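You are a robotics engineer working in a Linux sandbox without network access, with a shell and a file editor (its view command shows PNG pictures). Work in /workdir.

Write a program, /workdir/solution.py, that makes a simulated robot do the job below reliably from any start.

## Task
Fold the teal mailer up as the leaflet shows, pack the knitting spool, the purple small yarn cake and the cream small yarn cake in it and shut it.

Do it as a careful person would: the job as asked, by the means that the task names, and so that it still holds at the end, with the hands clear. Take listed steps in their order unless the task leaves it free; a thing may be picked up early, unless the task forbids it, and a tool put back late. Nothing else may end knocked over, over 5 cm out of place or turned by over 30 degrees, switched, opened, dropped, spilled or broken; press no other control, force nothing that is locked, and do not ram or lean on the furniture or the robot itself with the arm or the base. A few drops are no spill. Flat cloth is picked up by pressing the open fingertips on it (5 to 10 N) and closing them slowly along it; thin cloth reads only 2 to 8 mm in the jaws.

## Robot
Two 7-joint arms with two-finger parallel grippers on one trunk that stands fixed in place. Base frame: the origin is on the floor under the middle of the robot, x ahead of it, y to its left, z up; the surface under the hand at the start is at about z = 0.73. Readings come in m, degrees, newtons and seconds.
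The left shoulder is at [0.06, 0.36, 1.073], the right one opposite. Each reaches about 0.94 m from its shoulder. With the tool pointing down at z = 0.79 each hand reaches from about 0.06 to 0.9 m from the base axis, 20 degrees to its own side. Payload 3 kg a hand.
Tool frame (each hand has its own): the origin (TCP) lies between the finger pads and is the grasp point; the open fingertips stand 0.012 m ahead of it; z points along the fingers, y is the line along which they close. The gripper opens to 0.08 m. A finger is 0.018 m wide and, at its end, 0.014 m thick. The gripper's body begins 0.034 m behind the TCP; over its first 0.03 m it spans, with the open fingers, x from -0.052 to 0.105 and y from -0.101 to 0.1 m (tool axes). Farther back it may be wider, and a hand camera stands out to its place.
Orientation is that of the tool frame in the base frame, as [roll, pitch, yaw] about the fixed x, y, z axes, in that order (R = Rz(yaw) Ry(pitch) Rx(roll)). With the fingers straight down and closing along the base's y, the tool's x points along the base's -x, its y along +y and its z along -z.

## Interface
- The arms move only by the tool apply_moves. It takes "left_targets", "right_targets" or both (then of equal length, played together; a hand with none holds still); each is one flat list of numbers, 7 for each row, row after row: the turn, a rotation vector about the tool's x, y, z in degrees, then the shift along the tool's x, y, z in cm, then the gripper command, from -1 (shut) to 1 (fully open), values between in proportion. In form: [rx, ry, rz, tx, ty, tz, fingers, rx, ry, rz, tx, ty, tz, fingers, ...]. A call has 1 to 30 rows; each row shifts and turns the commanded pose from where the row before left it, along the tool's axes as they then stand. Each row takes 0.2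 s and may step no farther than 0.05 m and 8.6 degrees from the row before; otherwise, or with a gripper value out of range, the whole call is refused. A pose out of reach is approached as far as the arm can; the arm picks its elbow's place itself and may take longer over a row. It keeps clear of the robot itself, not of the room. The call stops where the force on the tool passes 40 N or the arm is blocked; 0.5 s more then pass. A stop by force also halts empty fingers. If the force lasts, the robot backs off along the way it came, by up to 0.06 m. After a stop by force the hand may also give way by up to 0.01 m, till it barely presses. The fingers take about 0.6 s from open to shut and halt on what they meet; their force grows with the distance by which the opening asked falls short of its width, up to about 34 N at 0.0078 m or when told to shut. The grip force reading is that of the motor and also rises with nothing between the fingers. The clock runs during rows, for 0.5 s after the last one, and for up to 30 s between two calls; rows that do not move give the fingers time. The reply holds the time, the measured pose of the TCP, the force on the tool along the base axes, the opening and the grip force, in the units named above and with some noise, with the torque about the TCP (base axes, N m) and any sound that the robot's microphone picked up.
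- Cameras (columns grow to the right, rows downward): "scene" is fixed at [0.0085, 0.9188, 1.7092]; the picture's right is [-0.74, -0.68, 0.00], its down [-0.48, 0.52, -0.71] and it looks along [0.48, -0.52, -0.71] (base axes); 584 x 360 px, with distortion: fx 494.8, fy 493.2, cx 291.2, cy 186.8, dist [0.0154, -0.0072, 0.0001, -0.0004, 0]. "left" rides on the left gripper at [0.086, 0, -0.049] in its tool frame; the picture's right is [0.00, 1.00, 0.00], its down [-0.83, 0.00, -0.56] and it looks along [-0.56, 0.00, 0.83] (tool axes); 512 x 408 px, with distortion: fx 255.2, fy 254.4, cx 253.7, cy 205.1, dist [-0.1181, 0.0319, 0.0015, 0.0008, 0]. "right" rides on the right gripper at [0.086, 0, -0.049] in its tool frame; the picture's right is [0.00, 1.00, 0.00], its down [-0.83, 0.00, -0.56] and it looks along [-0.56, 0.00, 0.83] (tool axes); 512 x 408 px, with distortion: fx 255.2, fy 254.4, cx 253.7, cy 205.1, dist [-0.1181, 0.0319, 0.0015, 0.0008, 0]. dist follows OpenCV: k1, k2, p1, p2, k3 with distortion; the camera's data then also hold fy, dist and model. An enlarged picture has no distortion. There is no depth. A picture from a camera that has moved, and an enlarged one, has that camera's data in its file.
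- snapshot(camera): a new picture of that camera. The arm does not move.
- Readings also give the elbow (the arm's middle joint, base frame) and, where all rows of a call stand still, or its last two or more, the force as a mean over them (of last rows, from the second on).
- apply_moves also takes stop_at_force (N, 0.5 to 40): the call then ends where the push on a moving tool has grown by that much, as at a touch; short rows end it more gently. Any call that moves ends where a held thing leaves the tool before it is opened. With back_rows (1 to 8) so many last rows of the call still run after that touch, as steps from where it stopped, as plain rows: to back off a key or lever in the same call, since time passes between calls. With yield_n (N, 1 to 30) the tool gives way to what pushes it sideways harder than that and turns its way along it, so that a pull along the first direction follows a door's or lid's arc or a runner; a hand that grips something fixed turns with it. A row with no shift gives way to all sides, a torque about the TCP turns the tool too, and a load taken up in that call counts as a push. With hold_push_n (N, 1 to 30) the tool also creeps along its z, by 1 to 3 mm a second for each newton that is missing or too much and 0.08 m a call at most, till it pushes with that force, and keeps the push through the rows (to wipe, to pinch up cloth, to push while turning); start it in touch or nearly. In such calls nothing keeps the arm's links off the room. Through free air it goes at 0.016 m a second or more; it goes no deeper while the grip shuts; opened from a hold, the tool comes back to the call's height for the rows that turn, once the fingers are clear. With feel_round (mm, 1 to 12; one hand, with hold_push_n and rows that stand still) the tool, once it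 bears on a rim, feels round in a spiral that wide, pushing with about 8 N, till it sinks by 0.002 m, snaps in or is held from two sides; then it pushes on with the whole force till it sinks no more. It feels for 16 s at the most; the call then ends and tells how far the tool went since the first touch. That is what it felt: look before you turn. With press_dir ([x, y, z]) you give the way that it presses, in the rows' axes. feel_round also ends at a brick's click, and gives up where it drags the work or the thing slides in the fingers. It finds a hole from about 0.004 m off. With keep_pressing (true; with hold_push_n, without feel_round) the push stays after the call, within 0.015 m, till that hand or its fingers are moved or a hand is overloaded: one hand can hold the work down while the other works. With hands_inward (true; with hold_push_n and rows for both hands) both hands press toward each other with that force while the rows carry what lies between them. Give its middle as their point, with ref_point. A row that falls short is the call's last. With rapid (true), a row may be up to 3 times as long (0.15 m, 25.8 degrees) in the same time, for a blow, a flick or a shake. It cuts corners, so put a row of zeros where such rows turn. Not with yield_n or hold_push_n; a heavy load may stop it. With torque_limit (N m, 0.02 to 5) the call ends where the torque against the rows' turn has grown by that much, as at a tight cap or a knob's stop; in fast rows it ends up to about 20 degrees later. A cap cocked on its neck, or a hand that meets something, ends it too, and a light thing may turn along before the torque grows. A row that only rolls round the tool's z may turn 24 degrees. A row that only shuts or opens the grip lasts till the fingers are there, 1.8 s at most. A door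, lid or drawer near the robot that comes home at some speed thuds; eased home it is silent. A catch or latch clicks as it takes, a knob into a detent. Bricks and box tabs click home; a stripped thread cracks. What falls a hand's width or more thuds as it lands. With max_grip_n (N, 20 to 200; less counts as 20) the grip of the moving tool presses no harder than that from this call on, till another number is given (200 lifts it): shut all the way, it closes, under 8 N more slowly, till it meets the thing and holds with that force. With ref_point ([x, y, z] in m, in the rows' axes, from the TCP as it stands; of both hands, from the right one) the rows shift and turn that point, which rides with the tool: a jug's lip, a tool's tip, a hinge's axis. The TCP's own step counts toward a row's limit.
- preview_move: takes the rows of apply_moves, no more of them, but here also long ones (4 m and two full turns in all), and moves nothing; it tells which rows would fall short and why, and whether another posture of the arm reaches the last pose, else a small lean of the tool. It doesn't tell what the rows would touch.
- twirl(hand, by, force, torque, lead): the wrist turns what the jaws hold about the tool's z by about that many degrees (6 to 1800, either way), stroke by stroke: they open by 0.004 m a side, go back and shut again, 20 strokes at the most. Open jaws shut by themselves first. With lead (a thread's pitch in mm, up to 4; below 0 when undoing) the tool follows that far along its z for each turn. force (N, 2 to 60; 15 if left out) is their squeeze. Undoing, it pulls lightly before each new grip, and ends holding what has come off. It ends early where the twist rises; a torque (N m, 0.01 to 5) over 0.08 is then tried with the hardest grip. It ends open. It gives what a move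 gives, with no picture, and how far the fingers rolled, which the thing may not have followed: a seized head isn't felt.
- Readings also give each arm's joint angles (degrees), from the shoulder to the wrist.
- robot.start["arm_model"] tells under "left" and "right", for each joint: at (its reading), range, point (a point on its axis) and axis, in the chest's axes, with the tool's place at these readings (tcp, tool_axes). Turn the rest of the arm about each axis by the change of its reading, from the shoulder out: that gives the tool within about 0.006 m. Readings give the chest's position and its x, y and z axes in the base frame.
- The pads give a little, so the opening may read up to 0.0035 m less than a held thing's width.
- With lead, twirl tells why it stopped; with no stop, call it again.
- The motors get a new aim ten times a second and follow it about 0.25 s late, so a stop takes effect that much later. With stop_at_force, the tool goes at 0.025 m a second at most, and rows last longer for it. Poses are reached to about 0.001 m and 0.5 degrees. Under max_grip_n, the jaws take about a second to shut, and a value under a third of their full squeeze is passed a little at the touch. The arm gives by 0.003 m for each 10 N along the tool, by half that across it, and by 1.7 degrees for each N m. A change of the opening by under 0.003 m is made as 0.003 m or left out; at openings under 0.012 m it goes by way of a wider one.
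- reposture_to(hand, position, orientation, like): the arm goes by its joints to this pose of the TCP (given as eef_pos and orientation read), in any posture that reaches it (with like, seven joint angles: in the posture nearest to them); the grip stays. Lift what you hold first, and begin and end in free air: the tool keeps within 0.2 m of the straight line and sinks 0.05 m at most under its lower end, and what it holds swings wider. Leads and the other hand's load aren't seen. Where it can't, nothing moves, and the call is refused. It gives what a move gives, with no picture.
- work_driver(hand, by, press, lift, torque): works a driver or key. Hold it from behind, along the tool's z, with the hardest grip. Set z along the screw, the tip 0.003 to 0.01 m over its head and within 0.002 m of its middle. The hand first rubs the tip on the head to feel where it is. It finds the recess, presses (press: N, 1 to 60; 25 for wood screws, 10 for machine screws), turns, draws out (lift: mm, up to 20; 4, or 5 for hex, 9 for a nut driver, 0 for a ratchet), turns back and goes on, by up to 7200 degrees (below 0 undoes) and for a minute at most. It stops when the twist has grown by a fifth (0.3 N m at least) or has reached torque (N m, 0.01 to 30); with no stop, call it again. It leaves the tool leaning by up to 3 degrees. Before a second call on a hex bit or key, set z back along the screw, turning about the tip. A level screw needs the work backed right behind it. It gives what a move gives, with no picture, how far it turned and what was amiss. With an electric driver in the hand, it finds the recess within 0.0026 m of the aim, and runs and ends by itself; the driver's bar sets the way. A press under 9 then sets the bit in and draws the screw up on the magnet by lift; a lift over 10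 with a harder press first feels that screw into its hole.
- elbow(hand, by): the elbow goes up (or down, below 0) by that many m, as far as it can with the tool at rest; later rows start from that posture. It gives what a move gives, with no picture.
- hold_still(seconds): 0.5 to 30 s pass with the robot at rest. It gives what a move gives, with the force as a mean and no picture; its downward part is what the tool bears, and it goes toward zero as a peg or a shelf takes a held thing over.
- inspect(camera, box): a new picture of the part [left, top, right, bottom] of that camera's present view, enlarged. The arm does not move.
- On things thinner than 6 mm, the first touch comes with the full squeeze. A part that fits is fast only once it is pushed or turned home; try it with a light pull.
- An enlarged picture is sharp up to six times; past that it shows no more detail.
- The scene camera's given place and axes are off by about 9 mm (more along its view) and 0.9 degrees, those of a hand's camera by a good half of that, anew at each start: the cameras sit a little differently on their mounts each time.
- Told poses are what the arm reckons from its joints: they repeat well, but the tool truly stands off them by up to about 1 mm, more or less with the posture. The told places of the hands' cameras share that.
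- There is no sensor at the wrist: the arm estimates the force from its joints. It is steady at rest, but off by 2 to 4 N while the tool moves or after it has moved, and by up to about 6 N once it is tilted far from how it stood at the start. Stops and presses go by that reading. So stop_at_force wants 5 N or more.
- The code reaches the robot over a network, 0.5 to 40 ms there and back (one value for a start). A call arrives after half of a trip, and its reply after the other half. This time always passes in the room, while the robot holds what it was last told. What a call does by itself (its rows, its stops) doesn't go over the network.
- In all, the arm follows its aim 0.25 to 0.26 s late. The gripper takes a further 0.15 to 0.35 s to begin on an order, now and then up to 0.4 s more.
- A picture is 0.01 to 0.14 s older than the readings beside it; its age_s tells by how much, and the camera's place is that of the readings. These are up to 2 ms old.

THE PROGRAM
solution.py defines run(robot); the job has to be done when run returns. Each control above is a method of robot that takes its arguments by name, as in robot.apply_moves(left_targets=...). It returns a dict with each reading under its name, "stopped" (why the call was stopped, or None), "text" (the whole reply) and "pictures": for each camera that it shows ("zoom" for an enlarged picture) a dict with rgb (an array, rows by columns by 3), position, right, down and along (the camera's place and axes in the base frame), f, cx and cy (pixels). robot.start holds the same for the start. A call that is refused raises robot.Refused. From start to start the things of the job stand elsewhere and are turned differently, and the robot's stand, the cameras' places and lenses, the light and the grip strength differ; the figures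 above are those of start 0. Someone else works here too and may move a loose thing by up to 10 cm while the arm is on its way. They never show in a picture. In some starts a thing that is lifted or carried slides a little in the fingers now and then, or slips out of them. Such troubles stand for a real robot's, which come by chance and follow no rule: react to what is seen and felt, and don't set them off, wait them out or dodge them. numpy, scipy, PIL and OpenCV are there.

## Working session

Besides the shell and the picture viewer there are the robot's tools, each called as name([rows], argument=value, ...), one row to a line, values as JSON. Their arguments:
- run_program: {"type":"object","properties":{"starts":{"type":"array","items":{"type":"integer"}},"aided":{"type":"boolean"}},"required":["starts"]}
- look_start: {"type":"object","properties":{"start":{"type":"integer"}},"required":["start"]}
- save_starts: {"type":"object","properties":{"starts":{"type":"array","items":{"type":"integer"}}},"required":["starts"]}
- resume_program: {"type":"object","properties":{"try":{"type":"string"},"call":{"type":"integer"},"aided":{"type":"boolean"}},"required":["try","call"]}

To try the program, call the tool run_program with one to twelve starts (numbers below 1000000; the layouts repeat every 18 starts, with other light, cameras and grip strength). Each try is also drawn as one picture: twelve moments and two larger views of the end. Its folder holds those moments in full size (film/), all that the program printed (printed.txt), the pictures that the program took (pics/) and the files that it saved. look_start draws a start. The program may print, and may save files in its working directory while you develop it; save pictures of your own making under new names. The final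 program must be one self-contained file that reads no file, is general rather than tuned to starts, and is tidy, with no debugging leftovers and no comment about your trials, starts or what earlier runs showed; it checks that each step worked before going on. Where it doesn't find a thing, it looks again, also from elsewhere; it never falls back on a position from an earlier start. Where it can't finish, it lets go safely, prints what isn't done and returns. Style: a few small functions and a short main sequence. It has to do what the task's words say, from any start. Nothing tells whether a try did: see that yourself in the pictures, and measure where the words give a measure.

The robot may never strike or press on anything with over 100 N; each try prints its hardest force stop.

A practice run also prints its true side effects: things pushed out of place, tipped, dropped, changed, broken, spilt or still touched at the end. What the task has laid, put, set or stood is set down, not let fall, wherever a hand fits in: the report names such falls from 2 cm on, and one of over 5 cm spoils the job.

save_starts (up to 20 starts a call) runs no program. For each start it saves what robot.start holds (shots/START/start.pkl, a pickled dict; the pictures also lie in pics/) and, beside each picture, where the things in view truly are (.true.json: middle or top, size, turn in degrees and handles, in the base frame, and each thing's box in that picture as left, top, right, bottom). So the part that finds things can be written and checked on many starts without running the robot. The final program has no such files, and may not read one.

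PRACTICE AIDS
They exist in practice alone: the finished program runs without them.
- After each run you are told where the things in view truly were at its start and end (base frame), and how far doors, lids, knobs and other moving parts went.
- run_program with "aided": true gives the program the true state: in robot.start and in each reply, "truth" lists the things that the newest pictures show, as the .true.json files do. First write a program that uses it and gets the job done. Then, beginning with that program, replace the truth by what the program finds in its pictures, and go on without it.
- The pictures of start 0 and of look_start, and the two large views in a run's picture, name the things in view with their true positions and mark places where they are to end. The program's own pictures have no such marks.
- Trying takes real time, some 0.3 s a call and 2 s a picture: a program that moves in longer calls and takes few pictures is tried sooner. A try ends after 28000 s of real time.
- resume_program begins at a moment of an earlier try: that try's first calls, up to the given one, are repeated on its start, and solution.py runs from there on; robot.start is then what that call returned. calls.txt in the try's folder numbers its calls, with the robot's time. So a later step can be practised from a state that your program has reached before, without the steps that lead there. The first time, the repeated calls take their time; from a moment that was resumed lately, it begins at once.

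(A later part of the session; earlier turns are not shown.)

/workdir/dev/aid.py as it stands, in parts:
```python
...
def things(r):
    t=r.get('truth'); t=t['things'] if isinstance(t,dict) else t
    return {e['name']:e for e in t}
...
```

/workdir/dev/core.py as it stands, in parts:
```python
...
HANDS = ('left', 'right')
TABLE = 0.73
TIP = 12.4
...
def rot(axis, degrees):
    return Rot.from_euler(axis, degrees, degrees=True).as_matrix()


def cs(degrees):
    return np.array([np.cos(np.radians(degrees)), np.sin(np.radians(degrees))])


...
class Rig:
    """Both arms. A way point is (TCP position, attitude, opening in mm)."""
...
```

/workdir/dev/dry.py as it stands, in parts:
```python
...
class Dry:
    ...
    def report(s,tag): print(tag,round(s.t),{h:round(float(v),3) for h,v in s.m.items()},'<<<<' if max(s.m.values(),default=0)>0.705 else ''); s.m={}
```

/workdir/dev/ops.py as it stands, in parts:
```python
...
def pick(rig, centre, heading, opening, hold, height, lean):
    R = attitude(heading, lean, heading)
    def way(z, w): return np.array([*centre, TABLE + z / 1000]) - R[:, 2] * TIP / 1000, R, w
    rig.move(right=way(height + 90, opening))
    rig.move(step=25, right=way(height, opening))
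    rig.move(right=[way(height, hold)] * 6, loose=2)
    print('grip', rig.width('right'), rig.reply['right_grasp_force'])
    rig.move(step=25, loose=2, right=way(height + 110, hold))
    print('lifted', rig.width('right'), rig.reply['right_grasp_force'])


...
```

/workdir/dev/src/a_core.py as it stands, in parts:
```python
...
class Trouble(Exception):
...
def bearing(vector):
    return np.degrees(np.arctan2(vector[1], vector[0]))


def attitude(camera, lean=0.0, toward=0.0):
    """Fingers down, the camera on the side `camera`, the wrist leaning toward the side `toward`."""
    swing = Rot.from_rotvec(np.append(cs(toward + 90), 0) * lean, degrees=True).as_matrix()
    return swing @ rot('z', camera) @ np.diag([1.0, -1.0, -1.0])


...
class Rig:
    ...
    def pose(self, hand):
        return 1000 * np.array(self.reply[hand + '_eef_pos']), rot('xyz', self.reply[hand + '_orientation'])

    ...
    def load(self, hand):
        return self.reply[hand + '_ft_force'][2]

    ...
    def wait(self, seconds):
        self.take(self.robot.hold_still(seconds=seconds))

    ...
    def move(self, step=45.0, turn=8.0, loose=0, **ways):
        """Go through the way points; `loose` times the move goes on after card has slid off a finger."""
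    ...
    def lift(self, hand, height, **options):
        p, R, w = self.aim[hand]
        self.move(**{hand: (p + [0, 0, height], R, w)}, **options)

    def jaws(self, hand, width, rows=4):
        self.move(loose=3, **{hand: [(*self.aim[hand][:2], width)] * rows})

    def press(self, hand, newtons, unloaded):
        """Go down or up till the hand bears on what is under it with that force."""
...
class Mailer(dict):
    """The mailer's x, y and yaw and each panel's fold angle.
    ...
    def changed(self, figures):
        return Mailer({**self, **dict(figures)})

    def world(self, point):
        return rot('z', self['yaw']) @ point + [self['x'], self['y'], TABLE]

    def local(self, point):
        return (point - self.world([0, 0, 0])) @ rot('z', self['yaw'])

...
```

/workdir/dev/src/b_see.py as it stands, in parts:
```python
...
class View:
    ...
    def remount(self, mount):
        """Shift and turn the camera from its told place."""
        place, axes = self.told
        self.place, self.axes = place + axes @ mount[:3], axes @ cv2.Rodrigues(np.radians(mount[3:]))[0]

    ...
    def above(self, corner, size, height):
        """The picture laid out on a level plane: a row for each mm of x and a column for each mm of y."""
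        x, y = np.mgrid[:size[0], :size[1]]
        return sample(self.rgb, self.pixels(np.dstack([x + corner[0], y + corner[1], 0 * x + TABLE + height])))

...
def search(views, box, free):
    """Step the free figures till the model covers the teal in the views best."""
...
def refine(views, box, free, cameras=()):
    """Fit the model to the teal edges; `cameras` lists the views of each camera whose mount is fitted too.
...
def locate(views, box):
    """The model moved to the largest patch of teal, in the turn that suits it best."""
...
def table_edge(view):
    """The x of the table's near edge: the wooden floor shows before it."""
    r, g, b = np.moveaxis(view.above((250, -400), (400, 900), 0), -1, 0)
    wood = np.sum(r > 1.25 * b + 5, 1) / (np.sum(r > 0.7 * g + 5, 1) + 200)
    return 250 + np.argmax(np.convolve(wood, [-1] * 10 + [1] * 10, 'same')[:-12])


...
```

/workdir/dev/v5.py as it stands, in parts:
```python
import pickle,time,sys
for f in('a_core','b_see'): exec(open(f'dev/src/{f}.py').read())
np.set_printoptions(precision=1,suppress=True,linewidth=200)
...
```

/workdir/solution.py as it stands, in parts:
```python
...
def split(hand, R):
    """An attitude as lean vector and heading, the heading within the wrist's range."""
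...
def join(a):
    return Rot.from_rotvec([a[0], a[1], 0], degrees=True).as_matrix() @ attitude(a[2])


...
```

```bash
cd /workdir/dev/src; cat > c_ops.py <<'E'


# ---------------------------------------------------------------- looking

def viewpoint(target, heading, lean, distance):
    """The way point from which a hand's camera, on the side `heading`, looks at that x and y of the table."""
    R = attitude(heading, lean, heading + 180)
    return np.append(target[:2], TABLE) - R @ (distance * np.array([-0.56, 0, 0.83]) + [86, 0, -49]), R, 80


def station(box, hand, swing=0, distance=380):
    """A hand's place for looking at the mailer, high up on its own side."""
    heading = 100 + swing if hand == 'left' else 260 - swing
    return viewpoint(box.world([0, 35, 0]), heading, (350 - distance) / 10, distance)


def survey(rig):
    """Find the flat blank and the table's edge, and learn from the blank how the cameras sit on the hands."""
    for target in ((560, 180), (600, 60), (600, 300)):
        rig.mounts = {h: np.zeros(6) for h in HANDS}
        rig.move(left=viewpoint(target, 180, 15, 420), right=viewpoint((600, -250), 180, 15, 380))
        first = rig.view('left')
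        box = locate([first], Mailer.fromkeys([*PANELS, *PLACE], 0.0))
        x, y = np.clip(box.world([0, 50, 0])[:2], (500, 100), (620, 220))
        views = {h: [] for h in HANDS}
        for swing, lean, back, apart in ((0, 12, 0, 135), (160, 12, 60, 135), (80, -3, 0, 0)):
            rig.move(left=viewpoint((x - back, y + apart), 180 - swing, lean, 370),
                     right=viewpoint((x - back, y - apart), 180 + swing, lean, 370))
            for hand in HANDS:
                views[hand].append(rig.view(hand))
        box, match, mounts = refine(views['left'] + views['right'], box, PLACE, views.values())
        if match > 0.85:
            rig.mounts = dict(zip(HANDS, mounts))
            first.remount(rig.mounts['left'])
            return box, table_edge(first)
    raise Trouble('the flat mailer is not found')


def look(rig, box, *angles):
    """Bring the mailer's place and these angles up to date with the cameras of the free hands."""
    hands, free = [h for h in HANDS if h != rig.holder], PLACE + angles
    for swing in (0, 25, 0):
        rig.move(**{h: station(box, h, swing) for h in hands})
        views = [rig.view(h) for h in hands]
        seen, match, _ = refine(views, search(views, box, free), free)
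        if match < 0.7:
            seen, match, _ = refine(views, search(views, locate(views, box), free), free)
        if match >= 0.7:
            box.update(seen)
            return views
    raise Trouble('the mailer is not seen in the shape that it should have')


# ---------------------------------------------------------------- holding and sliding

def side_hand(s):
    return 'right' if s > 0 else 'left'


def hold_down(rig, box, hand, spot, R, tool=(0, 0, TIP), newtons=20.0, width=80):
    """Press the fingertips on a panel that lies flat."""
    rig.move(**{hand: [box.at([*spot, z], R, width, tool) for z in (110, 16)]})
    rig.move(step=4, **{hand: box.at([*spot, 8], R, width, tool)})
    unloaded, rig.holder = rig.load(hand), hand
    rig.move(step=3, **{hand: box.at([*spot, -1], R, width, tool)})
    rig.press(hand, newtons, unloaded)


def let_go(rig, height=90):
    """Take the hand that holds the mailer off it."""
    hand, rig.holder = rig.holder, None
    if hand:
        rig.lift(hand, 3.5, step=2, loose=2)
        if rig.aim[hand][2] < 40:
            rig.jaws(hand, 40)
        rig.lift(hand, 10, step=5, loose=2)
        rig.lift(hand, height)


def hold_front(rig, box, s):
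    """Pinch the standing front wall near its end on side s, and press it onto the table."""
    hand, out = side_hand(s), 90 - 90 * s
    if rig.holder == hand:
        return
    if rig.holder:
        let_go(rig)
        look(rig, box)
    R = attitude(out, 30, out)
    rig.move(**{hand: [box.at(p, R, 50) for p in ([s * 66, -90, 130], [s * 56, -60, 75], [s * 56, -56.5, 35])]})
    rig.holder = hand
    rig.jaws(hand, 0)
    rig.lift(hand, -4, step=2)
    if not 1.5 < rig.width(hand) < 4.5:
        raise Trouble('the front wall is not between the fingers')
    box['front'] = 90


def slide(rig, box, goal, step):
    """Move the holding hand so that the mailer goes along to the goal's x, y and yaw."""
    p, R, w = rig.aim[rig.holder]
    spot, R = box.local(p), rot('z', -box['yaw']) @ R
    places = np.linspace([box[k] for k in PLACE], goal, int(abs(goal[2] - box['yaw']) / 5) + 2)
    rig.move(step=step, **{rig.holder: [box.changed(zip(PLACE, q)).at(spot, R, w, (0, 0, 0)) for q in places]})
    box.update(zip(PLACE, goal))


def drag(rig, box, goal):
    """Slide the flat blank under the fingertips."""
    rig.move(right=station(box, 'right', 0, 450))
    hold_down(rig, box, 'left', (-50, 15), attitude(180), newtons=10)
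    slide(rig, box, goal, 12)
    let_go(rig)


def carry(rig, box, goal):
    """Slide the mailer by its front wall."""
    hold_front(rig, box, -1)
    rig.move(right=station(min(box, box.changed(zip(PLACE, goal)), key=lambda b: b['y']), 'right'))
    rig.lift('left', 4, step=2)
    slide(rig, box, goal, 20)
    rig.lift('left', -4, step=2)


# ---------------------------------------------------------------- front and back wall

class Flap:
    """A panel that lies flat and turns up about a crease, worked by the outer face of one finger."""

    def __init__(self, box, hand, hinge, out, length, camera, width):
        self.box, self.hand, self.length, self.width = box, hand, length, width
        self.hinge, self.out, self.R = np.array([*hinge, SKIN]), np.append(cs(out), 0), attitude(camera)
        self.tool = (0, -np.sign(self.R[:, 1] @ self.out) * (width / 2 + FINGER), TIP)

    def at(self, ahead, up):
        return self.box.at(self.hinge + ahead * self.out + [0, 0, up], self.R, self.width, self.tool)

    def arc(self, angle, squeeze=0.0, below=0.0):
        """The finger against the panel's edge, its tip `below` that, pushed in by `squeeze`."""
        c, s = cs(angle)
        if angle > 90:
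            return self.at((self.length - below) * c + SKIN * s - squeeze, (self.length - below) * s - SKIN * c)
        return self.at((self.length - squeeze) * c + SKIN * s, (self.length - squeeze) * s - SKIN * c - below)


def prise(rig, flap, angle, squeeze, curl=0.0):
    """Lift a flat panel by the friction of a finger on its edge, so that it stays a little open."""
    hand, length = flap.hand, flap.length
    rig.move(**{hand: [flap.at(length + 8, 110), flap.at(length + 8, 6)]})
    rig.move(step=3, **{hand: [flap.at(length + 4, -2.3), flap.at(length - squeeze, -2.3)]})
    steps = np.linspace(0, angle, int(np.radians(angle) * length / 5) + 2)[1:]
    rig.move(step=8, **{hand: [flap.arc(a, squeeze + curl * a / angle) for a in steps]})
    rig.move(step=8, **{hand: [flap.arc(angle - 8, -2), flap.arc(angle - 15, -10), flap.arc(angle / 3, -20)]})


def front_wall(rig, box):
    hold_down(rig, box, 'left', (-30, 35), attitude(-90, 40, 90), (-8, 0, TIP))
    flap, start = Flap(box, 'right', (38, -56.5), -90, 54.5, 0, 80), box['front']
    if start < 22:
        prise(rig, flap, 70, 6.5)
        start = 28
    else:
        rig.move(right=[flap.at(80, 110), flap.at(80, 30)])
    rig.move(right=flap.arc(start, -14, 9))
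    rig.move(step=40, right=[flap.arc(a, 1.5, 9) for a in np.linspace(start, 150, 19)])
    rig.wait(6)
    rig.move(step=40, right=[flap.arc(a, -3, 9) for a in range(142, 60, -10)] + [flap.at(45, 45), flap.at(80, 150)])
    let_go(rig)


def prise_lid(rig, box):
    """The lid is too long to raise the back wall from flat, so its own crease is opened first."""
    flap = Flap(box, 'left', (-10, 111.5), 90, 158.5, 180, 0)
    rig.move(left=flap.at(166, 150))
    hold_down(rig, box, 'right', (15, 82), attitude(60, 32, -120), (-8, 0, TIP), width=45)
    prise(rig, flap, 44, 5.5, 2.5)
    let_go(rig)


def hold_right_side(rig, box):
    if rig.holder != 'right':
        hold_down(rig, box, 'right', (180, 0), attitude(0, 15, 0), (3, 0, TIP))


def raise_lid(rig, box):
    """Swing lid and back wall up together by the tuck's edge, so that a finger fits under them."""
    hold_right_side(rig, box)
    flap = Flap(box, 'left', (25, 56.5), 90, 213.5, 180, 0)
    start = bearing(55 * cs(box['back']) + 158.5 * cs(box['back'] + box['lid']))
    rig.move(left=[flap.arc(start, -25, -60), flap.arc(start, -22, -5)])
    rig.move(step=15, left=flap.arc(start, -20, 12))
    rig.move(step=4, left=flap.arc(start, 8, 12))
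    rig.move(step=20, left=[flap.arc(a, np.interp(a, [20, 60], [10, 7]), 12) for a in np.arange(start + 4, 113, 5)])
    rig.move(step=40, left=[flap.arc(a, -3, 12) for a in range(104, 43, -8)] + [flap.arc(42, -45), flap.arc(42, -45, -60)])


def back_wall(rig, box):
    """Bend the back wall over the base, and meanwhile the lid backward, which keeps it out of the way."""
    def behind(v, z, lean):
        return box.at([0, v, z], attitude(90, lean, 90), 0, (-8, 0, TIP))

    def under(angle, reach=128):
        return box.at([20, *([13, 35] + reach * cs(angle))], attitude(-90, 40, -90), 0, (-7, 0, TIP))
    hold_right_side(rig, box)
    rig.move(left=[behind(*k) for k in ((265, 230, -5), (265, 140, -5), (240, 70, 8), (190, 50, 22), (140, 44, 30))])
    arc = [behind(*([55, SKIN] + 46 * cs(a) + SKIN * cs(a - 90)), 30) for a in np.linspace(80, 143, 11)]
    rig.move(step=12, left=arc)
    let_go(rig, 80)
    rig.move(right=[box.at([170, -130, 110], attitude(-45, 10, -90), 0), under(168, 200), under(172)])
    rig.move(step=25, right=[under(a) for a in range(164, 99, -8)])
    rig.wait(2)
    rig.move(step=12, left=arc[::-1] + [behind(100, 48, 30), behind(190, 60, 20)])
    rig.move(right=box.at([150, -150, 200], attitude(-90), 80), left=behind(230, 240, -5))


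# ---------------------------------------------------------------- ears and side walls

def ears(rig, box, s):
    """Bend both ears of side s into the box, the back one with a finger's outer face."""
    def back(a, gap=0.0, z=30.0, r=38.0):
        heading, (u, v) = 90 - s * (90 + min(a, 90)), [90, 56.5] + r * cs(-a) + (SKIN + gap) * cs(90 - a)
        return box.at([s * u, v, z], attitude(heading, 30, heading), 80, (-7 * np.clip(a / 10 - 9, 0, 1), s * 54, TIP))

    def front(a, gap=0.0, z=28.0, r=38.0):
        u, v = [90, -56.5] + r * cs(a) + (SKIN + gap + np.abs(cs(a)) @ [8.6, 7]) * cs(a - 90)
        return box.at([s * u, v, z], attitude(-90), 80, (0, s * 47, TIP))
    hand = side_hand(s)
    hold_front(rig, box, -s)
    for name, way, entry in (('back ear', back, [back(0, 15, 150, 90), back(0, 15, 32, 70), back(0, 15)]),
                             ('front ear', front, [front(0, 20, 80), front(0, 20)])):
        if box[name, s] < 65:
            rig.move(**{hand: entry})
            rig.move(step=15, **{hand: [way(a) for a in np.linspace(0, 150, 15)]})
            rig.wait(2)
            rig.move(step=15, **{hand: [way(a) for a in range(140, 89, -10)] + [way(90, 25), way(90, 25, 75)]})


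def raise_side(rig, box, s):
    """The holder tips side s off the table, so that a finger gets under its edge and swings it up."""
    hand, holder = side_hand(s), rig.holder
    flap, held = Flap(box, hand, (s * 93.4, 0), 90 - 90 * s, 114.3, -90, 40), rig.aim[holder]
    tip, pivot = rot('z', box['yaw']) @ rot('y', -4 * s) @ rot('z', -box['yaw']), box.world([-s * 93.4, 0, 0])
    rig.move(**{hand: flap.at(130, 90), holder: (pivot + tip @ (held[0] - pivot) + [0, 0, 4], tip @ held[1], 0)})
    rig.move(**{hand: flap.at(124, 5)})
    rig.move(step=3, **{hand: [flap.at(118, 3), flap.at(110, 3)]})
    rig.move(step=2, turn=1, **{hand: flap.arc(10, 5, 17), holder: held})
    rig.move(step=15, **{hand: [flap.arc(a, np.interp(a, [10, 60], [5, 8]), 15) for a in range(15, 96, 5)]})


def roll_over(rig, box, s):
    """The inboard fingertip turns the inner wall down, while the other finger backs the outer wall."""
    def way(bend, reach, lean, backing):
        slope = 91 + bend
        clear = 0.3 + FINGER * max(0, cs(slope + lean)[1])
        u, z = [92.4, 56.2] + 6.7 * cs(91 + bend / 2) + reach * cs(slope) + clear * cs(slope - 90)
        width = 40 if bend <= 90 else (94.7 + backing - u) / cs(lean)[0]
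        return box.at([s * u, 0, z], attitude(-90, lean, 90 - 90 * s), width, (0, s * width / 2, TIP))
    keys = [(15, 38, 0, 0), (45, 34, 8, 0), (70, 28, 16, 0), (90, 24, 22, 8), (110, 24, 22, 2), (130, 28, 18, 0), (155, 34, 8, 0)]
    for first, last in zip(keys, keys[1:]):
        rig.move(step=8, loose=3, **{side_hand(s): [way(*k) for k in np.linspace(first, last, 5)]})


def latch(rig, box, s):
    """Squeeze the doubled wall and press its ridge with the palm, by turns, till both tabs have clicked."""
    def astride(u, z, width):
        return box.at([s * u, 0, z], attitude(-90), width)
    hand, home = side_hand(s), rig.clicks + 2
    rig.move(step=3, turn=2, loose=3, **{hand: astride(85, 20, 20)})
    for _ in range(5):
        rig.move(step=3, loose=3, **{hand: astride(88, 18, 15)})
        rig.jaws(hand, 0, 8)
        unloaded = np.clip(rig.load(hand), -3, 3)
        rig.move(step=3, loose=3, **{hand: [astride(89.5, 16, 13)] * 4 + [astride(89.5, 10, 13)]})
        for width in (13, 0, 13):
            if rig.clicks < home:
                rig.jaws(hand, width, 6)
                rig.press(hand, 28, unloaded)
        if rig.clicks >= home:
            break
    rig.jaws(hand, 24, 3)
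    rig.move(step=4, loose=3, **{hand: astride(90, 20, 24)})
    rig.move(**{hand: astride(90, 100, 24)})


def side_wall(rig, box, s):
    hold_front(rig, box, -s)
    raise_side(rig, box, s)
    roll_over(rig, box, s)
    latch(rig, box, s)
    box.update({'back': 89, ('front ear', s): 89.5, ('back ear', s): 89.5})


# ---------------------------------------------------------------- packing

class Thing:
    """What goes into the box: how it is found and held, where it is let go, and where it is then pushed."""

    def __init__(self, name, finder, width, hold, height, lean, spot, turn, end):
        self.name, self.finder, self.width, self.hold, self.height = name, finder, width, hold, height
        self.lean, self.spot, self.turn, self.end = lean, spot, turn, end

    def find(self, view, middle, reach, height):
        """Its x and y and the way it points, if it shows within `reach` of that x and y."""
        corner = np.subtract(middle, reach)
        found = self.finder(view.above(corner, 2 * np.array(reach), height))
        return found and (corner + found[0], found[1])


THINGS = (Thing('the knitting spool', find_spool, 34, 0, 16, 0, (38, 1), 0, 58),
          Thing('the purple yarn cake', find_purple, 54, 40, 26, 20, (-29, 23), 0, -48),
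          Thing('the cream yarn cake', find_cream, 54, 40, 26, 20, (-5.5, -18), 12, -5.5))
SHOULDER = np.array([60, -360])


def seek(rig, thing, edge):
    """Find the thing on the table and look at it from close by; also gives where the other things are."""
    middle, reach = ((edge + 900) // 2, -210), ((880 - edge) // 2, 260)
    for target in ((min(edge + 210, 690), -200), (edge + 150, -340), (edge + 150, -70), (760, -220)):
        rig.move(right=viewpoint(target, 180, 12, 370))
        view = rig.view('right')
        places = {t: t.find(view, middle, reach, 25) for t in THINGS[THINGS.index(thing):]}
        found = places.pop(thing)
        for _ in range(3 if found else 0):
            rough = found[0]
            lean = np.clip((800 - np.linalg.norm(rough - SHOULDER)) / 7.5, -15, 20)
            rig.move(right=viewpoint(rough, bearing(SHOULDER - rough), lean, 225))
            found = thing.find(rig.view('right'), rough, (150, 150), 5 + thing.height)
            if not found:
                break
            if np.linalg.norm(found[0] - rough) < 20:
                return *found, [p[0] for p in places.values() if p]
    raise Trouble(f'{thing.name} is not found')


def grasp_attitude(thing, middle, pointing, others):
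    """An attitude within reach that keeps fingers and camera off the other things."""
    home = bearing(SHOULDER - middle)
    if pointing is not None:
        far = np.clip((np.linalg.norm(middle - SHOULDER) - 755) / 3.5, 0, 20)
        return attitude(home + (pointing - home + 90) % 180 - 90, far, home)

    def room(heading):
        parts = [(middle + 42 * cs(heading + 90), 20), (middle - 42 * cs(heading + 90), 20), (middle + 120 * cs(heading), 35)]
        return min([28] + [np.linalg.norm(p - q) - size for p, size in parts for q in others])
    heading = max((home + turn for turn in (0, -25, 25, -50, 50, -75, 75)), key=room)
    return attitude(heading, thing.lean, heading)


def holding(rig, thing):
    return abs(rig.width('right') - (thing.hold or thing.width)) < 4 and rig.reply['right_grasp_force'] > 1.5


def set_down(rig, thing, way):
    """Lower the thing till it stands, and open the jaws."""
    p, R, _ = way
    try:
        rig.move(step=5, stop_at_force=10, right=(p, R, thing.hold))
    except Trouble:
        if rig.pose('right')[0][2] > p[2] + 14:
            raise
    rig.jaws('right', thing.width + 6)
    rig.lift('right', 62 - thing.height, step=20)


def pack(rig, box, thing, edge):
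    """Take the thing, set it down in the box where the jaws have room, and push it on to its place."""
    rig.move(left=station(box, 'left', 0, 450))
    middle, pointing, others = seek(rig, thing, edge)
    R = grasp_attitude(thing, middle, pointing, others)
    grasp = np.append(middle, TABLE + thing.height) - TIP * R[:, 2]
    rig.move(right=[(grasp + [0, 0, z], R, thing.width + 16) for z in (90, 34)])
    rig.move(step=5, stop_at_force=10, right=(grasp, R, thing.width + 16))
    rig.jaws('right', thing.hold, 6)
    rig.lift('right', 75, step=25, loose=2)
    if not holding(rig, thing):
        raise Trouble(f'{thing.name} is not between the fingers')
    heading = thing.turn - 90
    upright = attitude(heading, bearing((-R[2, 2], -R[2, 0])), heading)

    def way(u, z, width, v=thing.spot[1]):
        return box.at([u, v, z], upright, width)
    carried = [rig.aim['right']] + [way(u, 100, thing.hold, -15) for u in (220, thing.spot[0])] + [way(thing.spot[0], thing.height + 62, thing.hold)]
    rig.move(step=35, right=carried)
    try:
        set_down(rig, thing, way(thing.spot[0], thing.height - 1, 0))
    except Trouble:
        if holding(rig, thing):
            rig.move(step=35, right=carried[::-1])
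            set_down(rig, thing, (grasp, R, 0))
        raise
    push = thing.end - thing.spot[0]
    if push:
        u, back = thing.spot[0] - np.sign(push) * (thing.width / 2 + FINGER), -8 * np.sign(push)
        rig.move(step=15, right=[way(u + back, 62, 0)] * 3 + [way(u + back, thing.height - 1, 0)])
        rig.move(step=5, right=[way(u + share * push, thing.height - 1, 0) for share in (1, 0.7)])
    rig.lift('right', 80)
    rig.move(right=way(120, 170, 80, -25))


def packed(box, thing, views):
    """Whether the thing shows at its place in the box."""
    goal = box.world([thing.end, thing.spot[1], 0])[:2]
    found = (thing.find(view, goal, (80, 80), 5 + thing.height) for view in views)
    return any(f and np.linalg.norm(f[0] - goal) < 18 for f in found)


# ---------------------------------------------------------------- the lid

class LidFlap:
    """A wing (s = 1 or -1) or the tuck (s = 0) of the standing lid, and the hand that folds it."""

    def __init__(self, box, s):
        c, n = cs(box['back'] + box['lid'])
        along, self.normal, self.box, self.hand = np.array([0, c, n]), np.array([0, -n, c]), box, side_hand(s)
        if s:
            self.out, self.length, self.lead, self.angle = np.array([s, 0, 0]), 45.0, -7, box['wing', s]
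            self.crease = [s * 81.9, 57, 56.3] + 72 * along
            c, n = cs(25)
            x, z = n * self.out - c * along, -c * self.out - n * along
        else:
            self.out, self.length, self.lead, self.angle = along, 48.8, 0, box['tuck']
            self.crease = [0, 57, 56.3] + 109.7 * along
            x, z = np.array([-1, 0, 0]), -along
        self.R = np.column_stack([x, np.cross(z, x), z])

    def point(self, out, ahead):
        return self.crease + out * self.out + ahead * self.normal

    def pinch(self, angle, reach, width, push=0.0):
        """The jaws on the flap's two faces, `reach` from its crease."""
        spin = Rot.from_rotvec(np.cross(self.out, self.normal) * angle, degrees=True).as_matrix()
        return self.box.at(self.point(*(reach * cs(angle) - [push, 0])), spin @ self.R, width)

    def edge(self, angle, push):
        """The end of the front finger on the flap's edge, and past a right angle its corner on the flap."""
        width, front = self.length - 4, np.sign(self.R[:, 1] @ self.normal)
        out, ahead = self.length * cs(angle) - [0, 9] if angle < 90 else (self.length - 9) * cs(angle)
        return self.box.at(self.point(out + SKIN * cs(angle)[1] - push, ahead), self.R, width, (self.lead, front * width / 2, TIP))

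    def squeeze(self, depth, width):
        """The jaws over both the lid and the folded flap."""
        return self.box.at(self.point(-depth, width / 2 - SKIN), self.R, width, (self.lead, 0, TIP))


def crease(rig, flaps, push, depth, width):
    """Bend the flaps a little in the jaws, push them round by their edges and squeeze them against the lid."""
    def go(flaps, way, **options):
        if flaps:
            rig.move(loose=4, **{f.hand: way(f) for f in flaps}, **options)
    go(flaps, lambda f: f.pinch(0, 110, 40))
    flat = [f for f in flaps if f.angle < 12]
    go(flat, lambda f: f.pinch(0, 20, 40), step=20)
    go(flat, lambda f: [f.pinch(0, 20, 0)] * 5)
    go(flat, lambda f: [f.pinch(a, 20, 0, push) for a in range(0, 43, 7)])
    go(flat, lambda f: [f.pinch(a, 20, 0) for a in (35, 28, 22)] + [f.pinch(22, 20, 40)] * 4 + [f.pinch(21, 65, 40)])
    go(flaps, lambda f: f.edge(max(f.angle, 21), -12))
    go(flaps, lambda f: [f.edge(max(f.angle, 21), 0)] + [f.edge(max(f.angle, a), 1 + push) for a in range(21, 118, 6)], step=6)
    go(flaps, lambda f: [f.squeeze(*k) for k in np.linspace((20, f.length - 7), (depth, width), 6)] + [f.squeeze(depth, width)] * 3)
    return go


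def wings(rig, box):
    flaps = [LidFlap(box, s) for s in (1, -1) if box['wing', s] < 72]
    go = crease(rig, flaps, 0, 30, 18)
    rig.wait(3)
    go(flaps, lambda f: [f.squeeze(30, f.length)] * 3 + [f.squeeze(d, f.length + 10) for d in (15, -15, -70)], step=15)


def shut(rig, box):
    """Swing the lid down in the grip that creases the tuck, then steer the tuck in behind the front wall."""
    def on_lid(slope, reach, tilt, width, press=0.0):
        """The rear fingertip on the lid, which stands at `slope` from shut; the tool at `tilt` to the lid."""
        v, z = [57, 56.3] + reach * cs(180 - slope) + (SKIN - press) * cs(90 - slope)
        return box.at([0, v, z], attitude(180, 90 - slope - tilt, -90), width, (0, max(width, 5.2) / 2, TIP))

    def steering(slope, reach, tuck):
        """The upright tool astride the lid's corner, its front finger holding the tuck at that angle."""
        c, n = cs(slope)
        return on_lid(slope, reach, 90 - slope, (109.7 - reach) * (c + n * np.tan(np.radians(slope + 90 - tuck))) + SKIN * (1 + n))
    rig.move(right=station(box, 'right', 0, 450))
    slope = 180 - box['back'] - box['lid']
    crease(rig, [LidFlap(box, 0)], 2.5, 38, 16)
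    rig.jaws('left', 0, 6)
    rig.move(step=15, turn=6, left=[on_lid(a, 72, 0, 0) for a in np.linspace(slope, 36, 13)])
    opening = [(72, 0, 14)] * 3 + [(72, 15, 22), (70, 30, 34), (66, 45, 44), (62, 54, 52)]
    rig.move(step=6, turn=5, loose=4, left=[on_lid(36, *k) for k in opening])
    rig.move(step=4, loose=4, left=[steering(*k) for k in ((33, 60, 112), (28, 58, 113), (23, 58, 111), (19, 58, 104), (15, 58, 95))])
    rig.move(step=2, loose=4, left=[on_lid(a, 58, 90 - a, 62) for a in (10, 5, 0)])
    rig.move(step=1, loose=4, left=on_lid(0, 58, 90, 62, press=4))
    rig.wait(3)
    rig.move(step=2, loose=4, left=[on_lid(a, 58, 90 - a, 70) for a in (0, 6)])
    rig.move(step=4, loose=4, left=[on_lid(a, 58, 90 - a, 80) for a in (12, 20, 30, 40)])
    rig.lift('left', 70)


# ---------------------------------------------------------------- the job

def back_off(rig):
    """Open both hands and draw them back from whatever they touch."""
    for hand in sorted(HANDS, key=lambda h: h == rig.holder):
        p, R, width = rig.aim[hand]
        if hand == rig.holder:
            let_go(rig)
        elif p[2] < TABLE + 230:
            rig.jaws(hand, min(max(width, rig.width(hand)) + 20, 80))
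            rig.move(step=15, loose=3, **{hand: (p - 60 * R[:, 2], R, rig.aim[hand][2])})


def attempt(rig, box, action, expected, check=None):
    """Act and look, till the figures in `expected` are within their tolerances: name: (value, tolerance)."""
    why = 'it did not stay as it should'
    for _ in range(4):
        try:
            action()
            box.update({name: value for name, (value, _) in expected.items()})
        except Trouble as trouble:
            why = trouble
            back_off(rig)
        views = look(rig, box, *(name for name in expected if name not in PLACE))
        if all(abs(box[name] - value) < most for name, (value, most) in expected.items()) and (not check or check(views)):
            return
    raise Trouble(why)


def steps(rig, box, edge):
    """The job's steps: a name, the action, and what is to be seen afterwards."""
    def moved(way, y, yaw):
        goal = (min(edge + 85, 600), y, yaw)
        return lambda: way(rig, box, goal), dict(zip(PLACE, zip(goal, (9, 9, 4))))
    yield 'laying the blank out', *moved(drag, 180, -50)
    yield 'the front wall', lambda: front_wall(rig, box), {'front': (83, 14)}
    yield "the lid's crease", lambda: prise_lid(rig, box), {'lid': (14, 8)}
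    yield 'raising the lid', lambda: raise_lid(rig, box), {'back': (40, 14), 'lid': (16, 20)}
    yield 'the back wall', lambda: back_wall(rig, box), {'back': (80, 12), 'lid': (-15, 12)}
    yield 'turning the mailer', *moved(carry, 260, -90)
    for s in (1, -1):
        yield f'the {side_hand(s)} ears', lambda: ears(rig, box, s), {(ear, s): (84, 19) for ear in ('front ear', 'back ear')}
    for s in (-1, 1):
        yield f'the {side_hand(s)} wall', lambda: side_wall(rig, box, s), {(part, s): (89.6, 12) for part in ('outer', 'ridge', 'inner')}
    yield 'moving the box to the things', *moved(carry, 140, -90)
    let_go(rig)
    for thing in THINGS:
        yield f'packing {thing.name}', lambda: pack(rig, box, thing, edge), {'lid': (box['lid'], 15)}, lambda views: packed(box, thing, views)
    yield "the lid's wings", lambda: wings(rig, box), {('wing', 1): (88, 16), ('wing', -1): (88, 16), 'lid': (box['lid'], 15)}
    yield 'shutting the lid', lambda: shut(rig, box), {'lid': (91, 5), 'tuck': (96, 25)}


def run(robot):
    rig, name = Rig(robot), 'finding the mailer'
    try:
        box, edge = survey(rig)
        for name, *step in steps(rig, box, edge):
            attempt(rig, box, *step)
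        print('The mailer is folded, packed and shut.')
    except Trouble as why:
        print(f'Not done, from this step on: {name} ({why}).')
        back_off(rig)
E
cd /workdir; cat > dev/dry2.py <<'E'
import sys
for f in('a_core','b_see','c_ops'): exec(open(f'dev/src/{f}.py').read())
exec(open('dev/dry.py').read())
import pickle,json,glob
class D2(Dry):
    near=9e9
    def reply(s):
        r=Dry.reply(s); r['right_grasp_force']=3
        return r
    def apply_moves(s,left_targets=None,right_targets=None,**k):
        for t in(left_targets,right_targets):
            if t: 
                w=np.reshape(t,(-1,7)); assert np.linalg.norm(w[:,:3],axis=1).max()<8.55 and np.linalg.norm(w[:,3:6],axis=1).max()<5
        n=len(left_targets or right_targets)//7
        for i in range(n):
            Dry.apply_moves(s,left_targets and left_targets[7*i:7*i+7],right_targets and right_targets[7*i:7*i+7]); s.t-=0.5
            A,B=(1000*s.P[h][0]+HULL@s.P[h][1].T for h in HANDS)
            s.near=min(s.near,cKDTree(A).query(B)[0].min())
        s.t+=0.5; return s.reply()
from scipy.spatial import cKDTree
g=lambda a,b,c,d,e,f:[(x,y,z) for x in np.linspace(a,b,3) for y in np.linspace(c,d,max(2,int((d-c)/15))) for z in np.linspace(e,f,4)]
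HULL=np.array(g(-8,8,-54,54,-34,12)+g(-28,28,-102,102,-100,-36)+g(-52,-29,-14,14,-79,-39)+g(76,103,-13,13,-75,-45)+[(50*np.cos(a),50*np.sin(a),z) for a in np.arange(12)*np.pi/6 for z in np.arange(-260,-100,20)])
def look(rig,box,*a): rig.move(**{h:station(box,h) for h in HANDS if h!=rig.holder}); return []
Rig.width=lambda s,h:3.0
holding=lambda *a:True
Rig.press=lambda *a:None
Rig.view=lambda *a:None
for edge,start,things in((382,(520,135,-122),[(613,-196),(695,-186),(771,-142)]),(432,(572,75,-30),[(545,-190),(624,-215),(711,-205)]),(532,(661,242,-68),[(803,-108),(721,-106),(639,-140)])):
    r=D2(); rig=Rig(r); box=Mailer.fromkeys(PANELS,0.); box.update(zip(PLACE,start))
    packed=lambda *a:True
    Thing.find=lambda s,*a:(np.array(things[THINGS.index(s)],float),90 if s is THINGS[0] else None)
    look(rig,box); print('edge',edge); r.near=9e9
    for name,*st in steps(rig,box,edge):
        if 'wall' in name: rig.__class__.clicks=property(lambda s:int(r.t/8),lambda s,v:None)
        attempt(rig,box,*st); r.report('  %-32s near %3.0f'%(name,r.near)); r.near=9e9
E
python dev/dry2.py
```

```text
edge 382
  laying the blank out             near 174 16 {'left': 0.491, 'right': 0.507} 
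  the front wall                   near  16 53 {'left': 0.462, 'right': 0.52} 
  the lid's crease                 near  19 79 {'left': 0.548, 'right': 0.617} 
  raising the lid                  near 110 97 {'right': 0.589, 'left': 0.572} 
  the back wall                    near  40 124 {'left': 0.542, 'right': 0.589} 
  turning the mailer               near  88 134 {'left': 0.306, 'right': 0.554} 
  the right ears                   near  47 159 {'right': 0.589} 
  the left ears                    near  47 193 {'left': 0.485, 'right': 0.554} 
  the left wall                    near  26 230 {'left': 0.365, 'right': 0.514} 
  the right wall                   near  26 281 {'right': 0.593, 'left': 0.354} 
  moving the box to the things     near 207 286 {'right': 0.525, 'left': 0.293} 
  packing the knitting spool       near 120 323 {'left': 0.356, 'right': 0.576} 
  packing the purple yarn cake     near  96 353 {'left': 0.356, 'right': 0.651} 
  packing the cream yarn cake      near  98 379 {'left': 0.356, 'right': 0.663} 
  the lid's wings                  near 104 404 {'left': 0.47, 'right': 0.491} 
  shutting the lid                 near 120 445 {'right': 0.472, 'left': 0.564} 
edge 432
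  laying the blank out             near 118 16 {'left': 0.494, 'right': 0.543} 
  the front wall                   near  16 53 {'left': 0.51, 'right': 0.553} 
  the lid's crease                 near  19 79 {'left': 0.597, 'right': 0.646} 
  raising the lid                  near 110 97 {'right': 0.631, 'left': 0.622} 
  the back wall                    near  40 124 {'left': 0.591, 'right': 0.631} 
  turning the mailer               near  88 134 {'left': 0.353, 'right': 0.587} 
  the right ears                   near  47 159 {'right': 0.628} 
  the left ears                    near  47 193 {'left': 0.532, 'right': 0.587} 
  the left wall                    near  26 230 {'left': 0.41, 'right': 0.544} 
  the right wall                   near  26 281 {'right': 0.624, 'left': 0.401} 
  moving the box to the things     near 207 286 {'right': 0.56, 'left': 0.338} 
  packing the knitting spool       near 120 323 {'left': 0.403, 'right': 0.6} 
  packing the purple yarn cake     near  96 353 {'left': 0.403, 'right': 0.593} 
  packing the cream yarn cake      near  98 378 {'left': 0.403, 'right': 0.652} 
  the lid's wings                  near 104 402 {'left': 0.516, 'right': 0.534} 
  shutting the lid                 near 120 444 {'right': 0.51, 'left': 0.61} 
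edge 532
  laying the blank out             near 104 15 {'left': 0.536, 'right': 0.688} 
  the front wall                   near  16 52 {'left': 0.591, 'right': 0.611} 
  the lid's crease                 near  19 78 {'left': 0.679, 'right': 0.699} 
  raising the lid                  near 110 96 {'right': 0.702, 'left': 0.704} 
  the back wall                    near  40 123 {'left': 0.674, 'right': 0.702} 
  turning the mailer               near  88 133 {'left': 0.434, 'right': 0.647} 
  the right ears                   near  47 158 {'right': 0.696} 
  the left ears                    near  47 192 {'left': 0.611, 'right': 0.647} 
  the left wall                    near  26 234 {'left': 0.486, 'right': 0.598} 
  the right wall                   near  26 278 {'right': 0.68, 'left': 0.48} 
  moving the box to the things     near 207 284 {'right': 0.622, 'left': 0.416} 
  packing the knitting spool       near 119 320 {'left': 0.482, 'right': 0.675} 
  packing the purple yarn cake     near  96 351 {'left': 0.482, 'right': 0.657} 
  packing the cream yarn cake      near  98 375 {'left': 0.482, 'right': 0.619} 
  the lid's wings                  near 104 399 {'left': 0.594, 'right': 0.608} 
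  shutting the lid                 near 120 440 {'right': 0.577, 'left': 0.686} 
```

```bash
cd /workdir; python - <<'E'
p='dev/src/c_ops.py'; s=open(p).read()
s=s.replace("""    def moved(way, y, yaw):
        goal = (min(edge + 85, 600), y, yaw)
        return lambda: way(rig, box, goal), dict(zip(PLACE, zip(goal, (9, 9, 4))))
    yield 'laying the blank out', *moved(drag, 180, -50)""","""    def moved(way, y, yaw, reach=610):
        goal = (min(edge + 85, reach), y, yaw)
        return lambda: way(rig, box, goal), dict(zip(PLACE, zip(goal, (8, 8, 3.5))))
    yield 'laying the blank out', *moved(drag, 178, -50, 595)""")
open(p,'w').write(s)
E
cat > dev/tap.py <<'E'


# ======== development wrapper
import pickle, time
np.set_printoptions(precision=1, suppress=True, linewidth=200)
REC = dict(pics=[], looks=[], states=[]); DEV = dict(calls=0, step='survey', T={}, items=[])
TN = {'front': 'front wall', 'back': 'back wall', 'lid': 'lid', 'tuck': 'tuck flap'}
for _s in (1, -1):
    for _k, _n in (('front ear', 'front ear'), ('back ear', 'back ear'), ('outer', 'outer wall'), ('ridge', 'wall top'), ('inner', 'inner wall'), ('wing', 'lid wing')):
        TN[_k, _s] = side_hand(_s) + ' ' + _n
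def short(k): return k if isinstance(k, str) else 'LR'[k[1] > 0] + ''.join(w[0] for w in k[0].split())
class Tap:
    def __init__(s, r): s.r, s.start = r, r.start
    def __getattr__(s, k):
        f = getattr(s.r, k)
        def call(**a):
            r = f(**a); DEV['calls'] += 1; DEV['clock'] = r.get('clock', DEV.get('clock'))
            if k == 'snapshot':
                t = r.get('truth') or []; t = t['things'] if isinstance(t, dict) else t
                REC['pics'].append(dict(hand=a['camera'], step=DEV['step'], pic=r['pictures'][a['camera']], truth=t, call=DEV['calls']))
                DEV['T'].update({e['name']: e for e in t})
                DEV['items'] += [e for e in t if 'cake' in e['name'] or 'spool' in e['name']]
            else:
                DEV['T'] = {}; DEV['items'] = []
                for line in r['text'].split('\n'):
                    if line.startswith('heard') or 'out of reach' in line: print('    ~', DEV['calls'], line[:150])
                if r.get('stopped'): print('    !', DEV['calls'], r['stopped'][:110])
            return r
        return call
def true_box(T):
    m = T.get('teal mailer')
    if not m: return None
    b = Mailer(x=1000 * m['centre'][0], y=1000 * m['centre'][1], yaw=m['yaw'])
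    for s in (1, -1):
        ax = T.get('teal mailer ' + TN['outer', s], {}).get('axis')
        if ax and abs(np.hypot(*ax[:2]) - 1) < 0.01:
            d = (bearing(ax) + 90 * s - b['yaw'] + 180) % 360 - 180
            if abs(d) < 0.8: b['yaw'] += d; break
    b.update({k: T['teal mailer ' + n]['now'] for k, n in TN.items() if 'teal mailer ' + n in T})
    return b
def tell(tag, box, angles=()):
    t = true_box(DEV['T']); out = f"  {tag} c{DEV['calls']} t{DEV.get('clock') or 0:.0f} q{DEV['q']:.2f} at {box['x']:.0f},{box['y']:.0f},{box['yaw']:.1f}"
    if t:
        out += f" err {t.local(box.world([0, 0, 0]))[:2]} {(box['yaw'] - t['yaw'] + 180) % 360 - 180:.1f} "
        out += ' '.join(f"{short(k)}={box[k]:.0f}/{t.get(k, np.nan):.0f}" for k in PANELS if k in angles or (k != 'base' and abs(t.get(k, box[k]) - box[k]) > 6))
        inside = {tuple(t.local(1000 * np.array(e['centre'])).round().astype(int).tolist()) + (round(e['yaw'] - t['yaw']) % 180 if 'spool' in e['name'] else 'c', e['tilt']) for e in DEV['items']}
        out += ''.join(f' {i}' for i in inside if abs(i[0]) < 100 and abs(i[1]) < 70)
    else: out += ' ' + ' '.join(f'{short(k)}={box[k]:.0f}' for k in angles)
    print(out)
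_refine, _look, _seek, _survey, _holding, _packed = refine, look, seek, survey, holding, packed
def refine(*a, **k):
    r = _refine(*a, **k); DEV['q'] = r[1]
    if r[1] < 0.7: print(f'    low match {r[1]:.2f}')
    return r
def look(rig, box, *angles):
    n = len(REC['pics']); REC['looks'].append(dict(before=dict(box), angles=angles, first=n, step=DEV['step'], mounts=rig.mounts))
    v = _look(rig, box, *angles); REC['looks'][-1].update(after=dict(box), last=len(REC['pics'])); tell('look', box, angles); return v
def survey(rig):
    box, edge = _survey(rig); tell(f'survey edge {edge}', box); print('   mounts', *rig.mounts.values()); return box, edge
def seek(rig, thing, edge):
    r = _seek(rig, thing, edge)
    if DEV['items']:
        e = min(DEV['items'], key=lambda e: np.linalg.norm(1000 * np.array(e['centre'][:2]) - r[0]))
        print('  seek', r[0], 'err', r[0] - 1000 * np.array(e['centre'][:2]), r[1] and round((r[1] - e['yaw'] + 90) % 360 - 90), 'z', e['centre'][2], 'tilt', e['tilt'])
    else: print('  seek', r[0], r[1])
    return r
def holding(rig, thing):
    print(f"  holding {rig.width('right'):.1f} {rig.reply['right_grasp_force']}"); return _holding(rig, thing)
def packed(box, thing, views):
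    goal = box.world([thing.end, thing.spot[1], 0])[:2]
    print('  packed?', *[f and box.local(np.append(f[0], 0))[:2] for f in (thing.find(v, goal, (80, 80), 5 + thing.height) for v in views)])
    return _packed(box, thing, views)
def run(robot):
    rig, name = Rig(Tap(robot)), 'survey'
    try:
        if RESUME:
            st = pickle.loads(bytes.fromhex(RESUME)); box, edge = Mailer(st['box']), st['edge']; rig.mounts = st['mounts']; DEV['calls'] = st['call']
        else: box, edge = survey(rig)
        skip = bool(RESUME)
        for name, *step in steps(rig, box, edge):
            if skip:
                if name != st['name']: continue
                skip, rig.holder, rig.aim = False, st['holder'], st['aim']
            DEV['step'] = name; print(name)
            REC['states'].append(dict(name=name, box=dict(box), edge=edge, mounts=rig.mounts, holder=rig.holder, aim=dict(rig.aim), call=DEV['calls']))
            attempt(rig, box, *step)
            if name == UNTIL: return
        print('DONE')
    except Trouble as why:
        print(f'NOT DONE: {name} ({why})'); back_off(rig)
    finally:
        pickle.dump(REC, open('rec.pkl', 'wb'))
E
cat > dev/mk.py <<'E'
"""mk.py [final] | [run_folder step_name] [until=name]"""
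import sys,pickle,os,py_compile
os.chdir('/workdir'); a=sys.argv[1:]
src=''.join(open(f'dev/src/{f}.py').read() for f in('a_core','b_see','c_ops'))
if a!=['final']:
    until=[x[6:] for x in a if x.startswith('until=')]; a=[x for x in a if not x.startswith('until=')]; res=None
    if a:
        st=[s for s in pickle.load(open(f'runs/{a[0]}/rec.pkl','rb'))['states'] if a[1] in s['name']][0]; res=pickle.dumps(st).hex(); print('resume',a[0],'call',st['call'],st['name'])
    src+=open('dev/tap.py').read()+f'RESUME = {res!r}\nUNTIL = {(until or [None])[0]!r}\n'
    if os.path.exists('dev/extra.py'): src+=open('dev/extra.py').read()
open('solution.py','w').write(src); py_compile.compile('solution.py',doraise=True)
E
python dev/mk.py
```

```text
(no output)
```

run_program(starts=[0], aided=true)

```text
start 0: the program ran to its end; ended at 232 s after 145 calls; force stops 1, the hardest at 40 N; side effects: none; picture: runs/047_start0/film.png
truly, at the start (base frame, m): teal mailer middle [0.548, 0.198, 0.731], turned -66.0 degrees; knitting spool middle [0.736, -0.217, 0.751], turned 124.0 degrees; teal mailer inside top [0.552, 0.2, 0.733], turned -66.0 degrees; small yarn cake middle [0.661, -0.253, 0.753], turned -56.0 degrees; small yarn cake middle [0.604, -0.321, 0.753], turned -16.0 degrees; wooden tray middle [0.668, -0.263, 0.737], turned 124.0 degrees; teal mailer back wall middle [0.625, 0.233, 0.731], turned to -0.0 degrees (shut 90.0, open 0.0); teal mailer lid middle [0.7, 0.266, 0.731], turned to -0.0 degrees (shut 90.0, open 0.0); teal mailer left back ear middle [0.577, 0.337, 0.731], turned to 0.0 degrees (shut 90.0, open 0.0); teal mailer left lid wing middle [0.66, 0.36, 0.731], turned to 0.0 degrees (shut 90.0, open 0.0); teal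 mailer left outer wall middle [0.499, 0.309, 0.731], turned to -0.0 degrees (shut 90.0, open 0.0); teal mailer right back ear middle [0.67, 0.127, 0.731], turned to 0.0 degrees (shut 90.0, open 0.0); teal mailer right lid wing middle [0.743, 0.173, 0.731], turned to 0.0 degrees (shut 90.0, open 0.0); teal mailer left wall top middle [0.486, 0.337, 0.731], turned to 0.0 degrees (shut 90.0, open 0.0); teal mailer tuck flap middle [0.772, 0.298, 0.731], turned to -0.0 degrees (shut 90.0, open 0.0); teal mailer right outer wall middle [0.597, 0.088, 0.731], turned to -0.0 degrees (shut 90.0, open 0.0)
truly, at the end (base frame, m): teal mailer middle [0.478, 0.186, 0.732], turned -49.0 degrees; knitting spool middle [0.736, -0.217, 0.751], turned 124.0 degrees; teal mailer inside top [0.481, 0.189, 0.733], turned -49.0 degrees; small yarn cake middle [0.661, -0.253, 0.753], turned -56.0 degrees; small yarn cake middle [0.604, -0.321, 0.753], turned -16.0 degrees; teal mailer right front ear middle [0.506, 0.059, 0.757], turned to -5.4 degrees (shut 90.0, open 0.0); teal mailer front wall middle [0.433, 0.147, 0.759], turned to 83.2 degrees (shut 90.0, open 0.0); teal mailer left back ear middle [0.466, 0.327, 0.732], turned to 0.0 degrees (shut 90.0, open 0.0); teal mailer right outer wall middle [0.557, 0.095, 0.732], turned to 0.1 degrees (shut 90.0, open 0.0); teal mailer left lid wing middle [0.538, 0.373, 0.732], turned to 0.0 degrees (shut 90.0, open 0.0); teal mailer right wall top middle [0.577, 0.071, 0.732], turned to 0.0 degrees (shut 90.0, open 0.0); teal mailer right inner wall middle [0.597, 0.048, 0.732], turned to -0.0 degrees (shut 90.0, open 0.0); teal mailer left outer wall middle [0.399, 0.278, 0.732], turned to 0.1 degrees (shut 90.0, open 0.0); teal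 mailer left wall top middle [0.379, 0.301, 0.732], turned to -0.0 degrees (shut 90.0, open 0.0); teal mailer back wall middle [0.542, 0.241, 0.732], turned to -0.0 degrees (shut 90.0, open 0.0); teal mailer left inner wall middle [0.359, 0.324, 0.732], turned to -0.0 degrees (shut 90.0, open 0.0)
truly, parts that move: teal mailer back wall turns from 90 (shut) to 0 (open) degrees: -0 at the start, -0 to 0.1 on the way, -0 at the end; teal mailer lid turns from 90 (shut) to 0 (open) degrees: -0 at the start, -0 to -0 on the way, 0 at the end; teal mailer left back ear turns from 90 (shut) to 0 (open) degrees: 0 at the start, 0 to 0 on the way, 0 at the end; teal mailer left lid wing turns from 90 (shut) to 0 (open) degrees: 0 at the start, 0 to 0 on the way, 0 at the end; teal mailer left outer wall turns from 90 (shut) to 0 (open) degrees: -0 at the start, -0 to 0.7 on the way, 0.1 at the end; teal mailer right back ear turns from 90 (shut) to 0 (open) degrees: 0 at the start, 0 to 0 on the way, 0 at the end; teal mailer right lid wing turns from 90 (shut) to 0 (open) degrees: 0 at the start, 0 to 0 on the way, 0 at the end; teal mailer left wall top turns from 90 (shut) to 0 (open) degrees: 0 at the start, 0 to 0 on the way, -0 at the end
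  survey edge 381 c11 t13 q1.00 at 548,198,-66.1 err [-0.  -0.2] 0.2 
   mounts [ -2.6   1.1 -13.9  -0.2   0.3  -0.4] [ 1.1 -6.7  5.6 -0.1 -0.3 -0.2]
laying the blank out
  look c22 t28 q0.99 at 493,187,-54.6 err [ 0.1 -0. ] -0.2 
  look c33 t41 q0.97 at 476,181,-51.2 err [-0.6 -0.4] -0.1 
  look c44 t51 q0.97 at 472,180,-50.4 err [-0.2 -0.2] -0.1 
the front wall
    ! 50 stopped in row 8 (left hand): the force on the tool passed its limit at 40 N (the readings are from after the 
  look c58 t74 q0.96 at 475,182,-50.1 err [-0.  -0.2] 0.2 front=1/0
  look c78 t116 q0.90 at 477,184,-49.5 err [0.2 0.1] -0.0 front=84/83
the lid's crease
  look c95 t145 q0.89 at 478,184,-49.4 err [ 0.3 -0.7] 0.1 lid=-0/nan
  look c111 t174 q0.90 at 478,185,-49.4 err [ 0.4 -0.3] 0.1 lid=0/nan
  look c128 t203 q0.91 at 478,186,-49.3 err [ 0.  -0.2] 0.1 lid=0/nan
  look c145 t232 q0.89 at 478,186,-49.3 err [-0.2 -0.1] 0.2 lid=0/nan
NOT DONE: the lid's crease (it did not stay as it should)
```

```bash
cd /workdir; sed -n '44,54p;79,95p' runs/047_start0/calls.txt | cut -c1-250; ls runs/047_start0/film
```

```text
44 51.2 s snapshot
45 55.8 s apply_moves
46 56.7 s apply_moves
47 57.9 s apply_moves
48 58.8 s apply_moves
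49 61.3 s apply_moves
50 63.6 s apply_moves
51 65.0 s apply_moves
52 66.3 s apply_moves
53 67.2 s apply_moves
54 68.1 s apply_moves
79 117.8 s apply_moves
80 122.0 s apply_moves
81 122.9 s apply_moves
82 124.0 s apply_moves
83 124.9 s apply_moves
84 125.7 s apply_moves
85 126.4 s apply_moves
86 127.7 s apply_moves
87 129.8 s apply_moves
88 135.4 s apply_moves
89 138.3 s apply_moves
90 139.2 s apply_moves
91 140.2 s apply_moves
92 141.2 s apply_moves
93 144.8 s apply_moves
94 144.8 s snapshot
95 144.9 s snapshot
00_0s.png
01_23s.png
02_34s.png
03_51s.png
04_70s.png
05_92s.png
06_106s.png
07_125s.png
08_152s.png
09_183s.png
10_205s.png
11_232s.png
```

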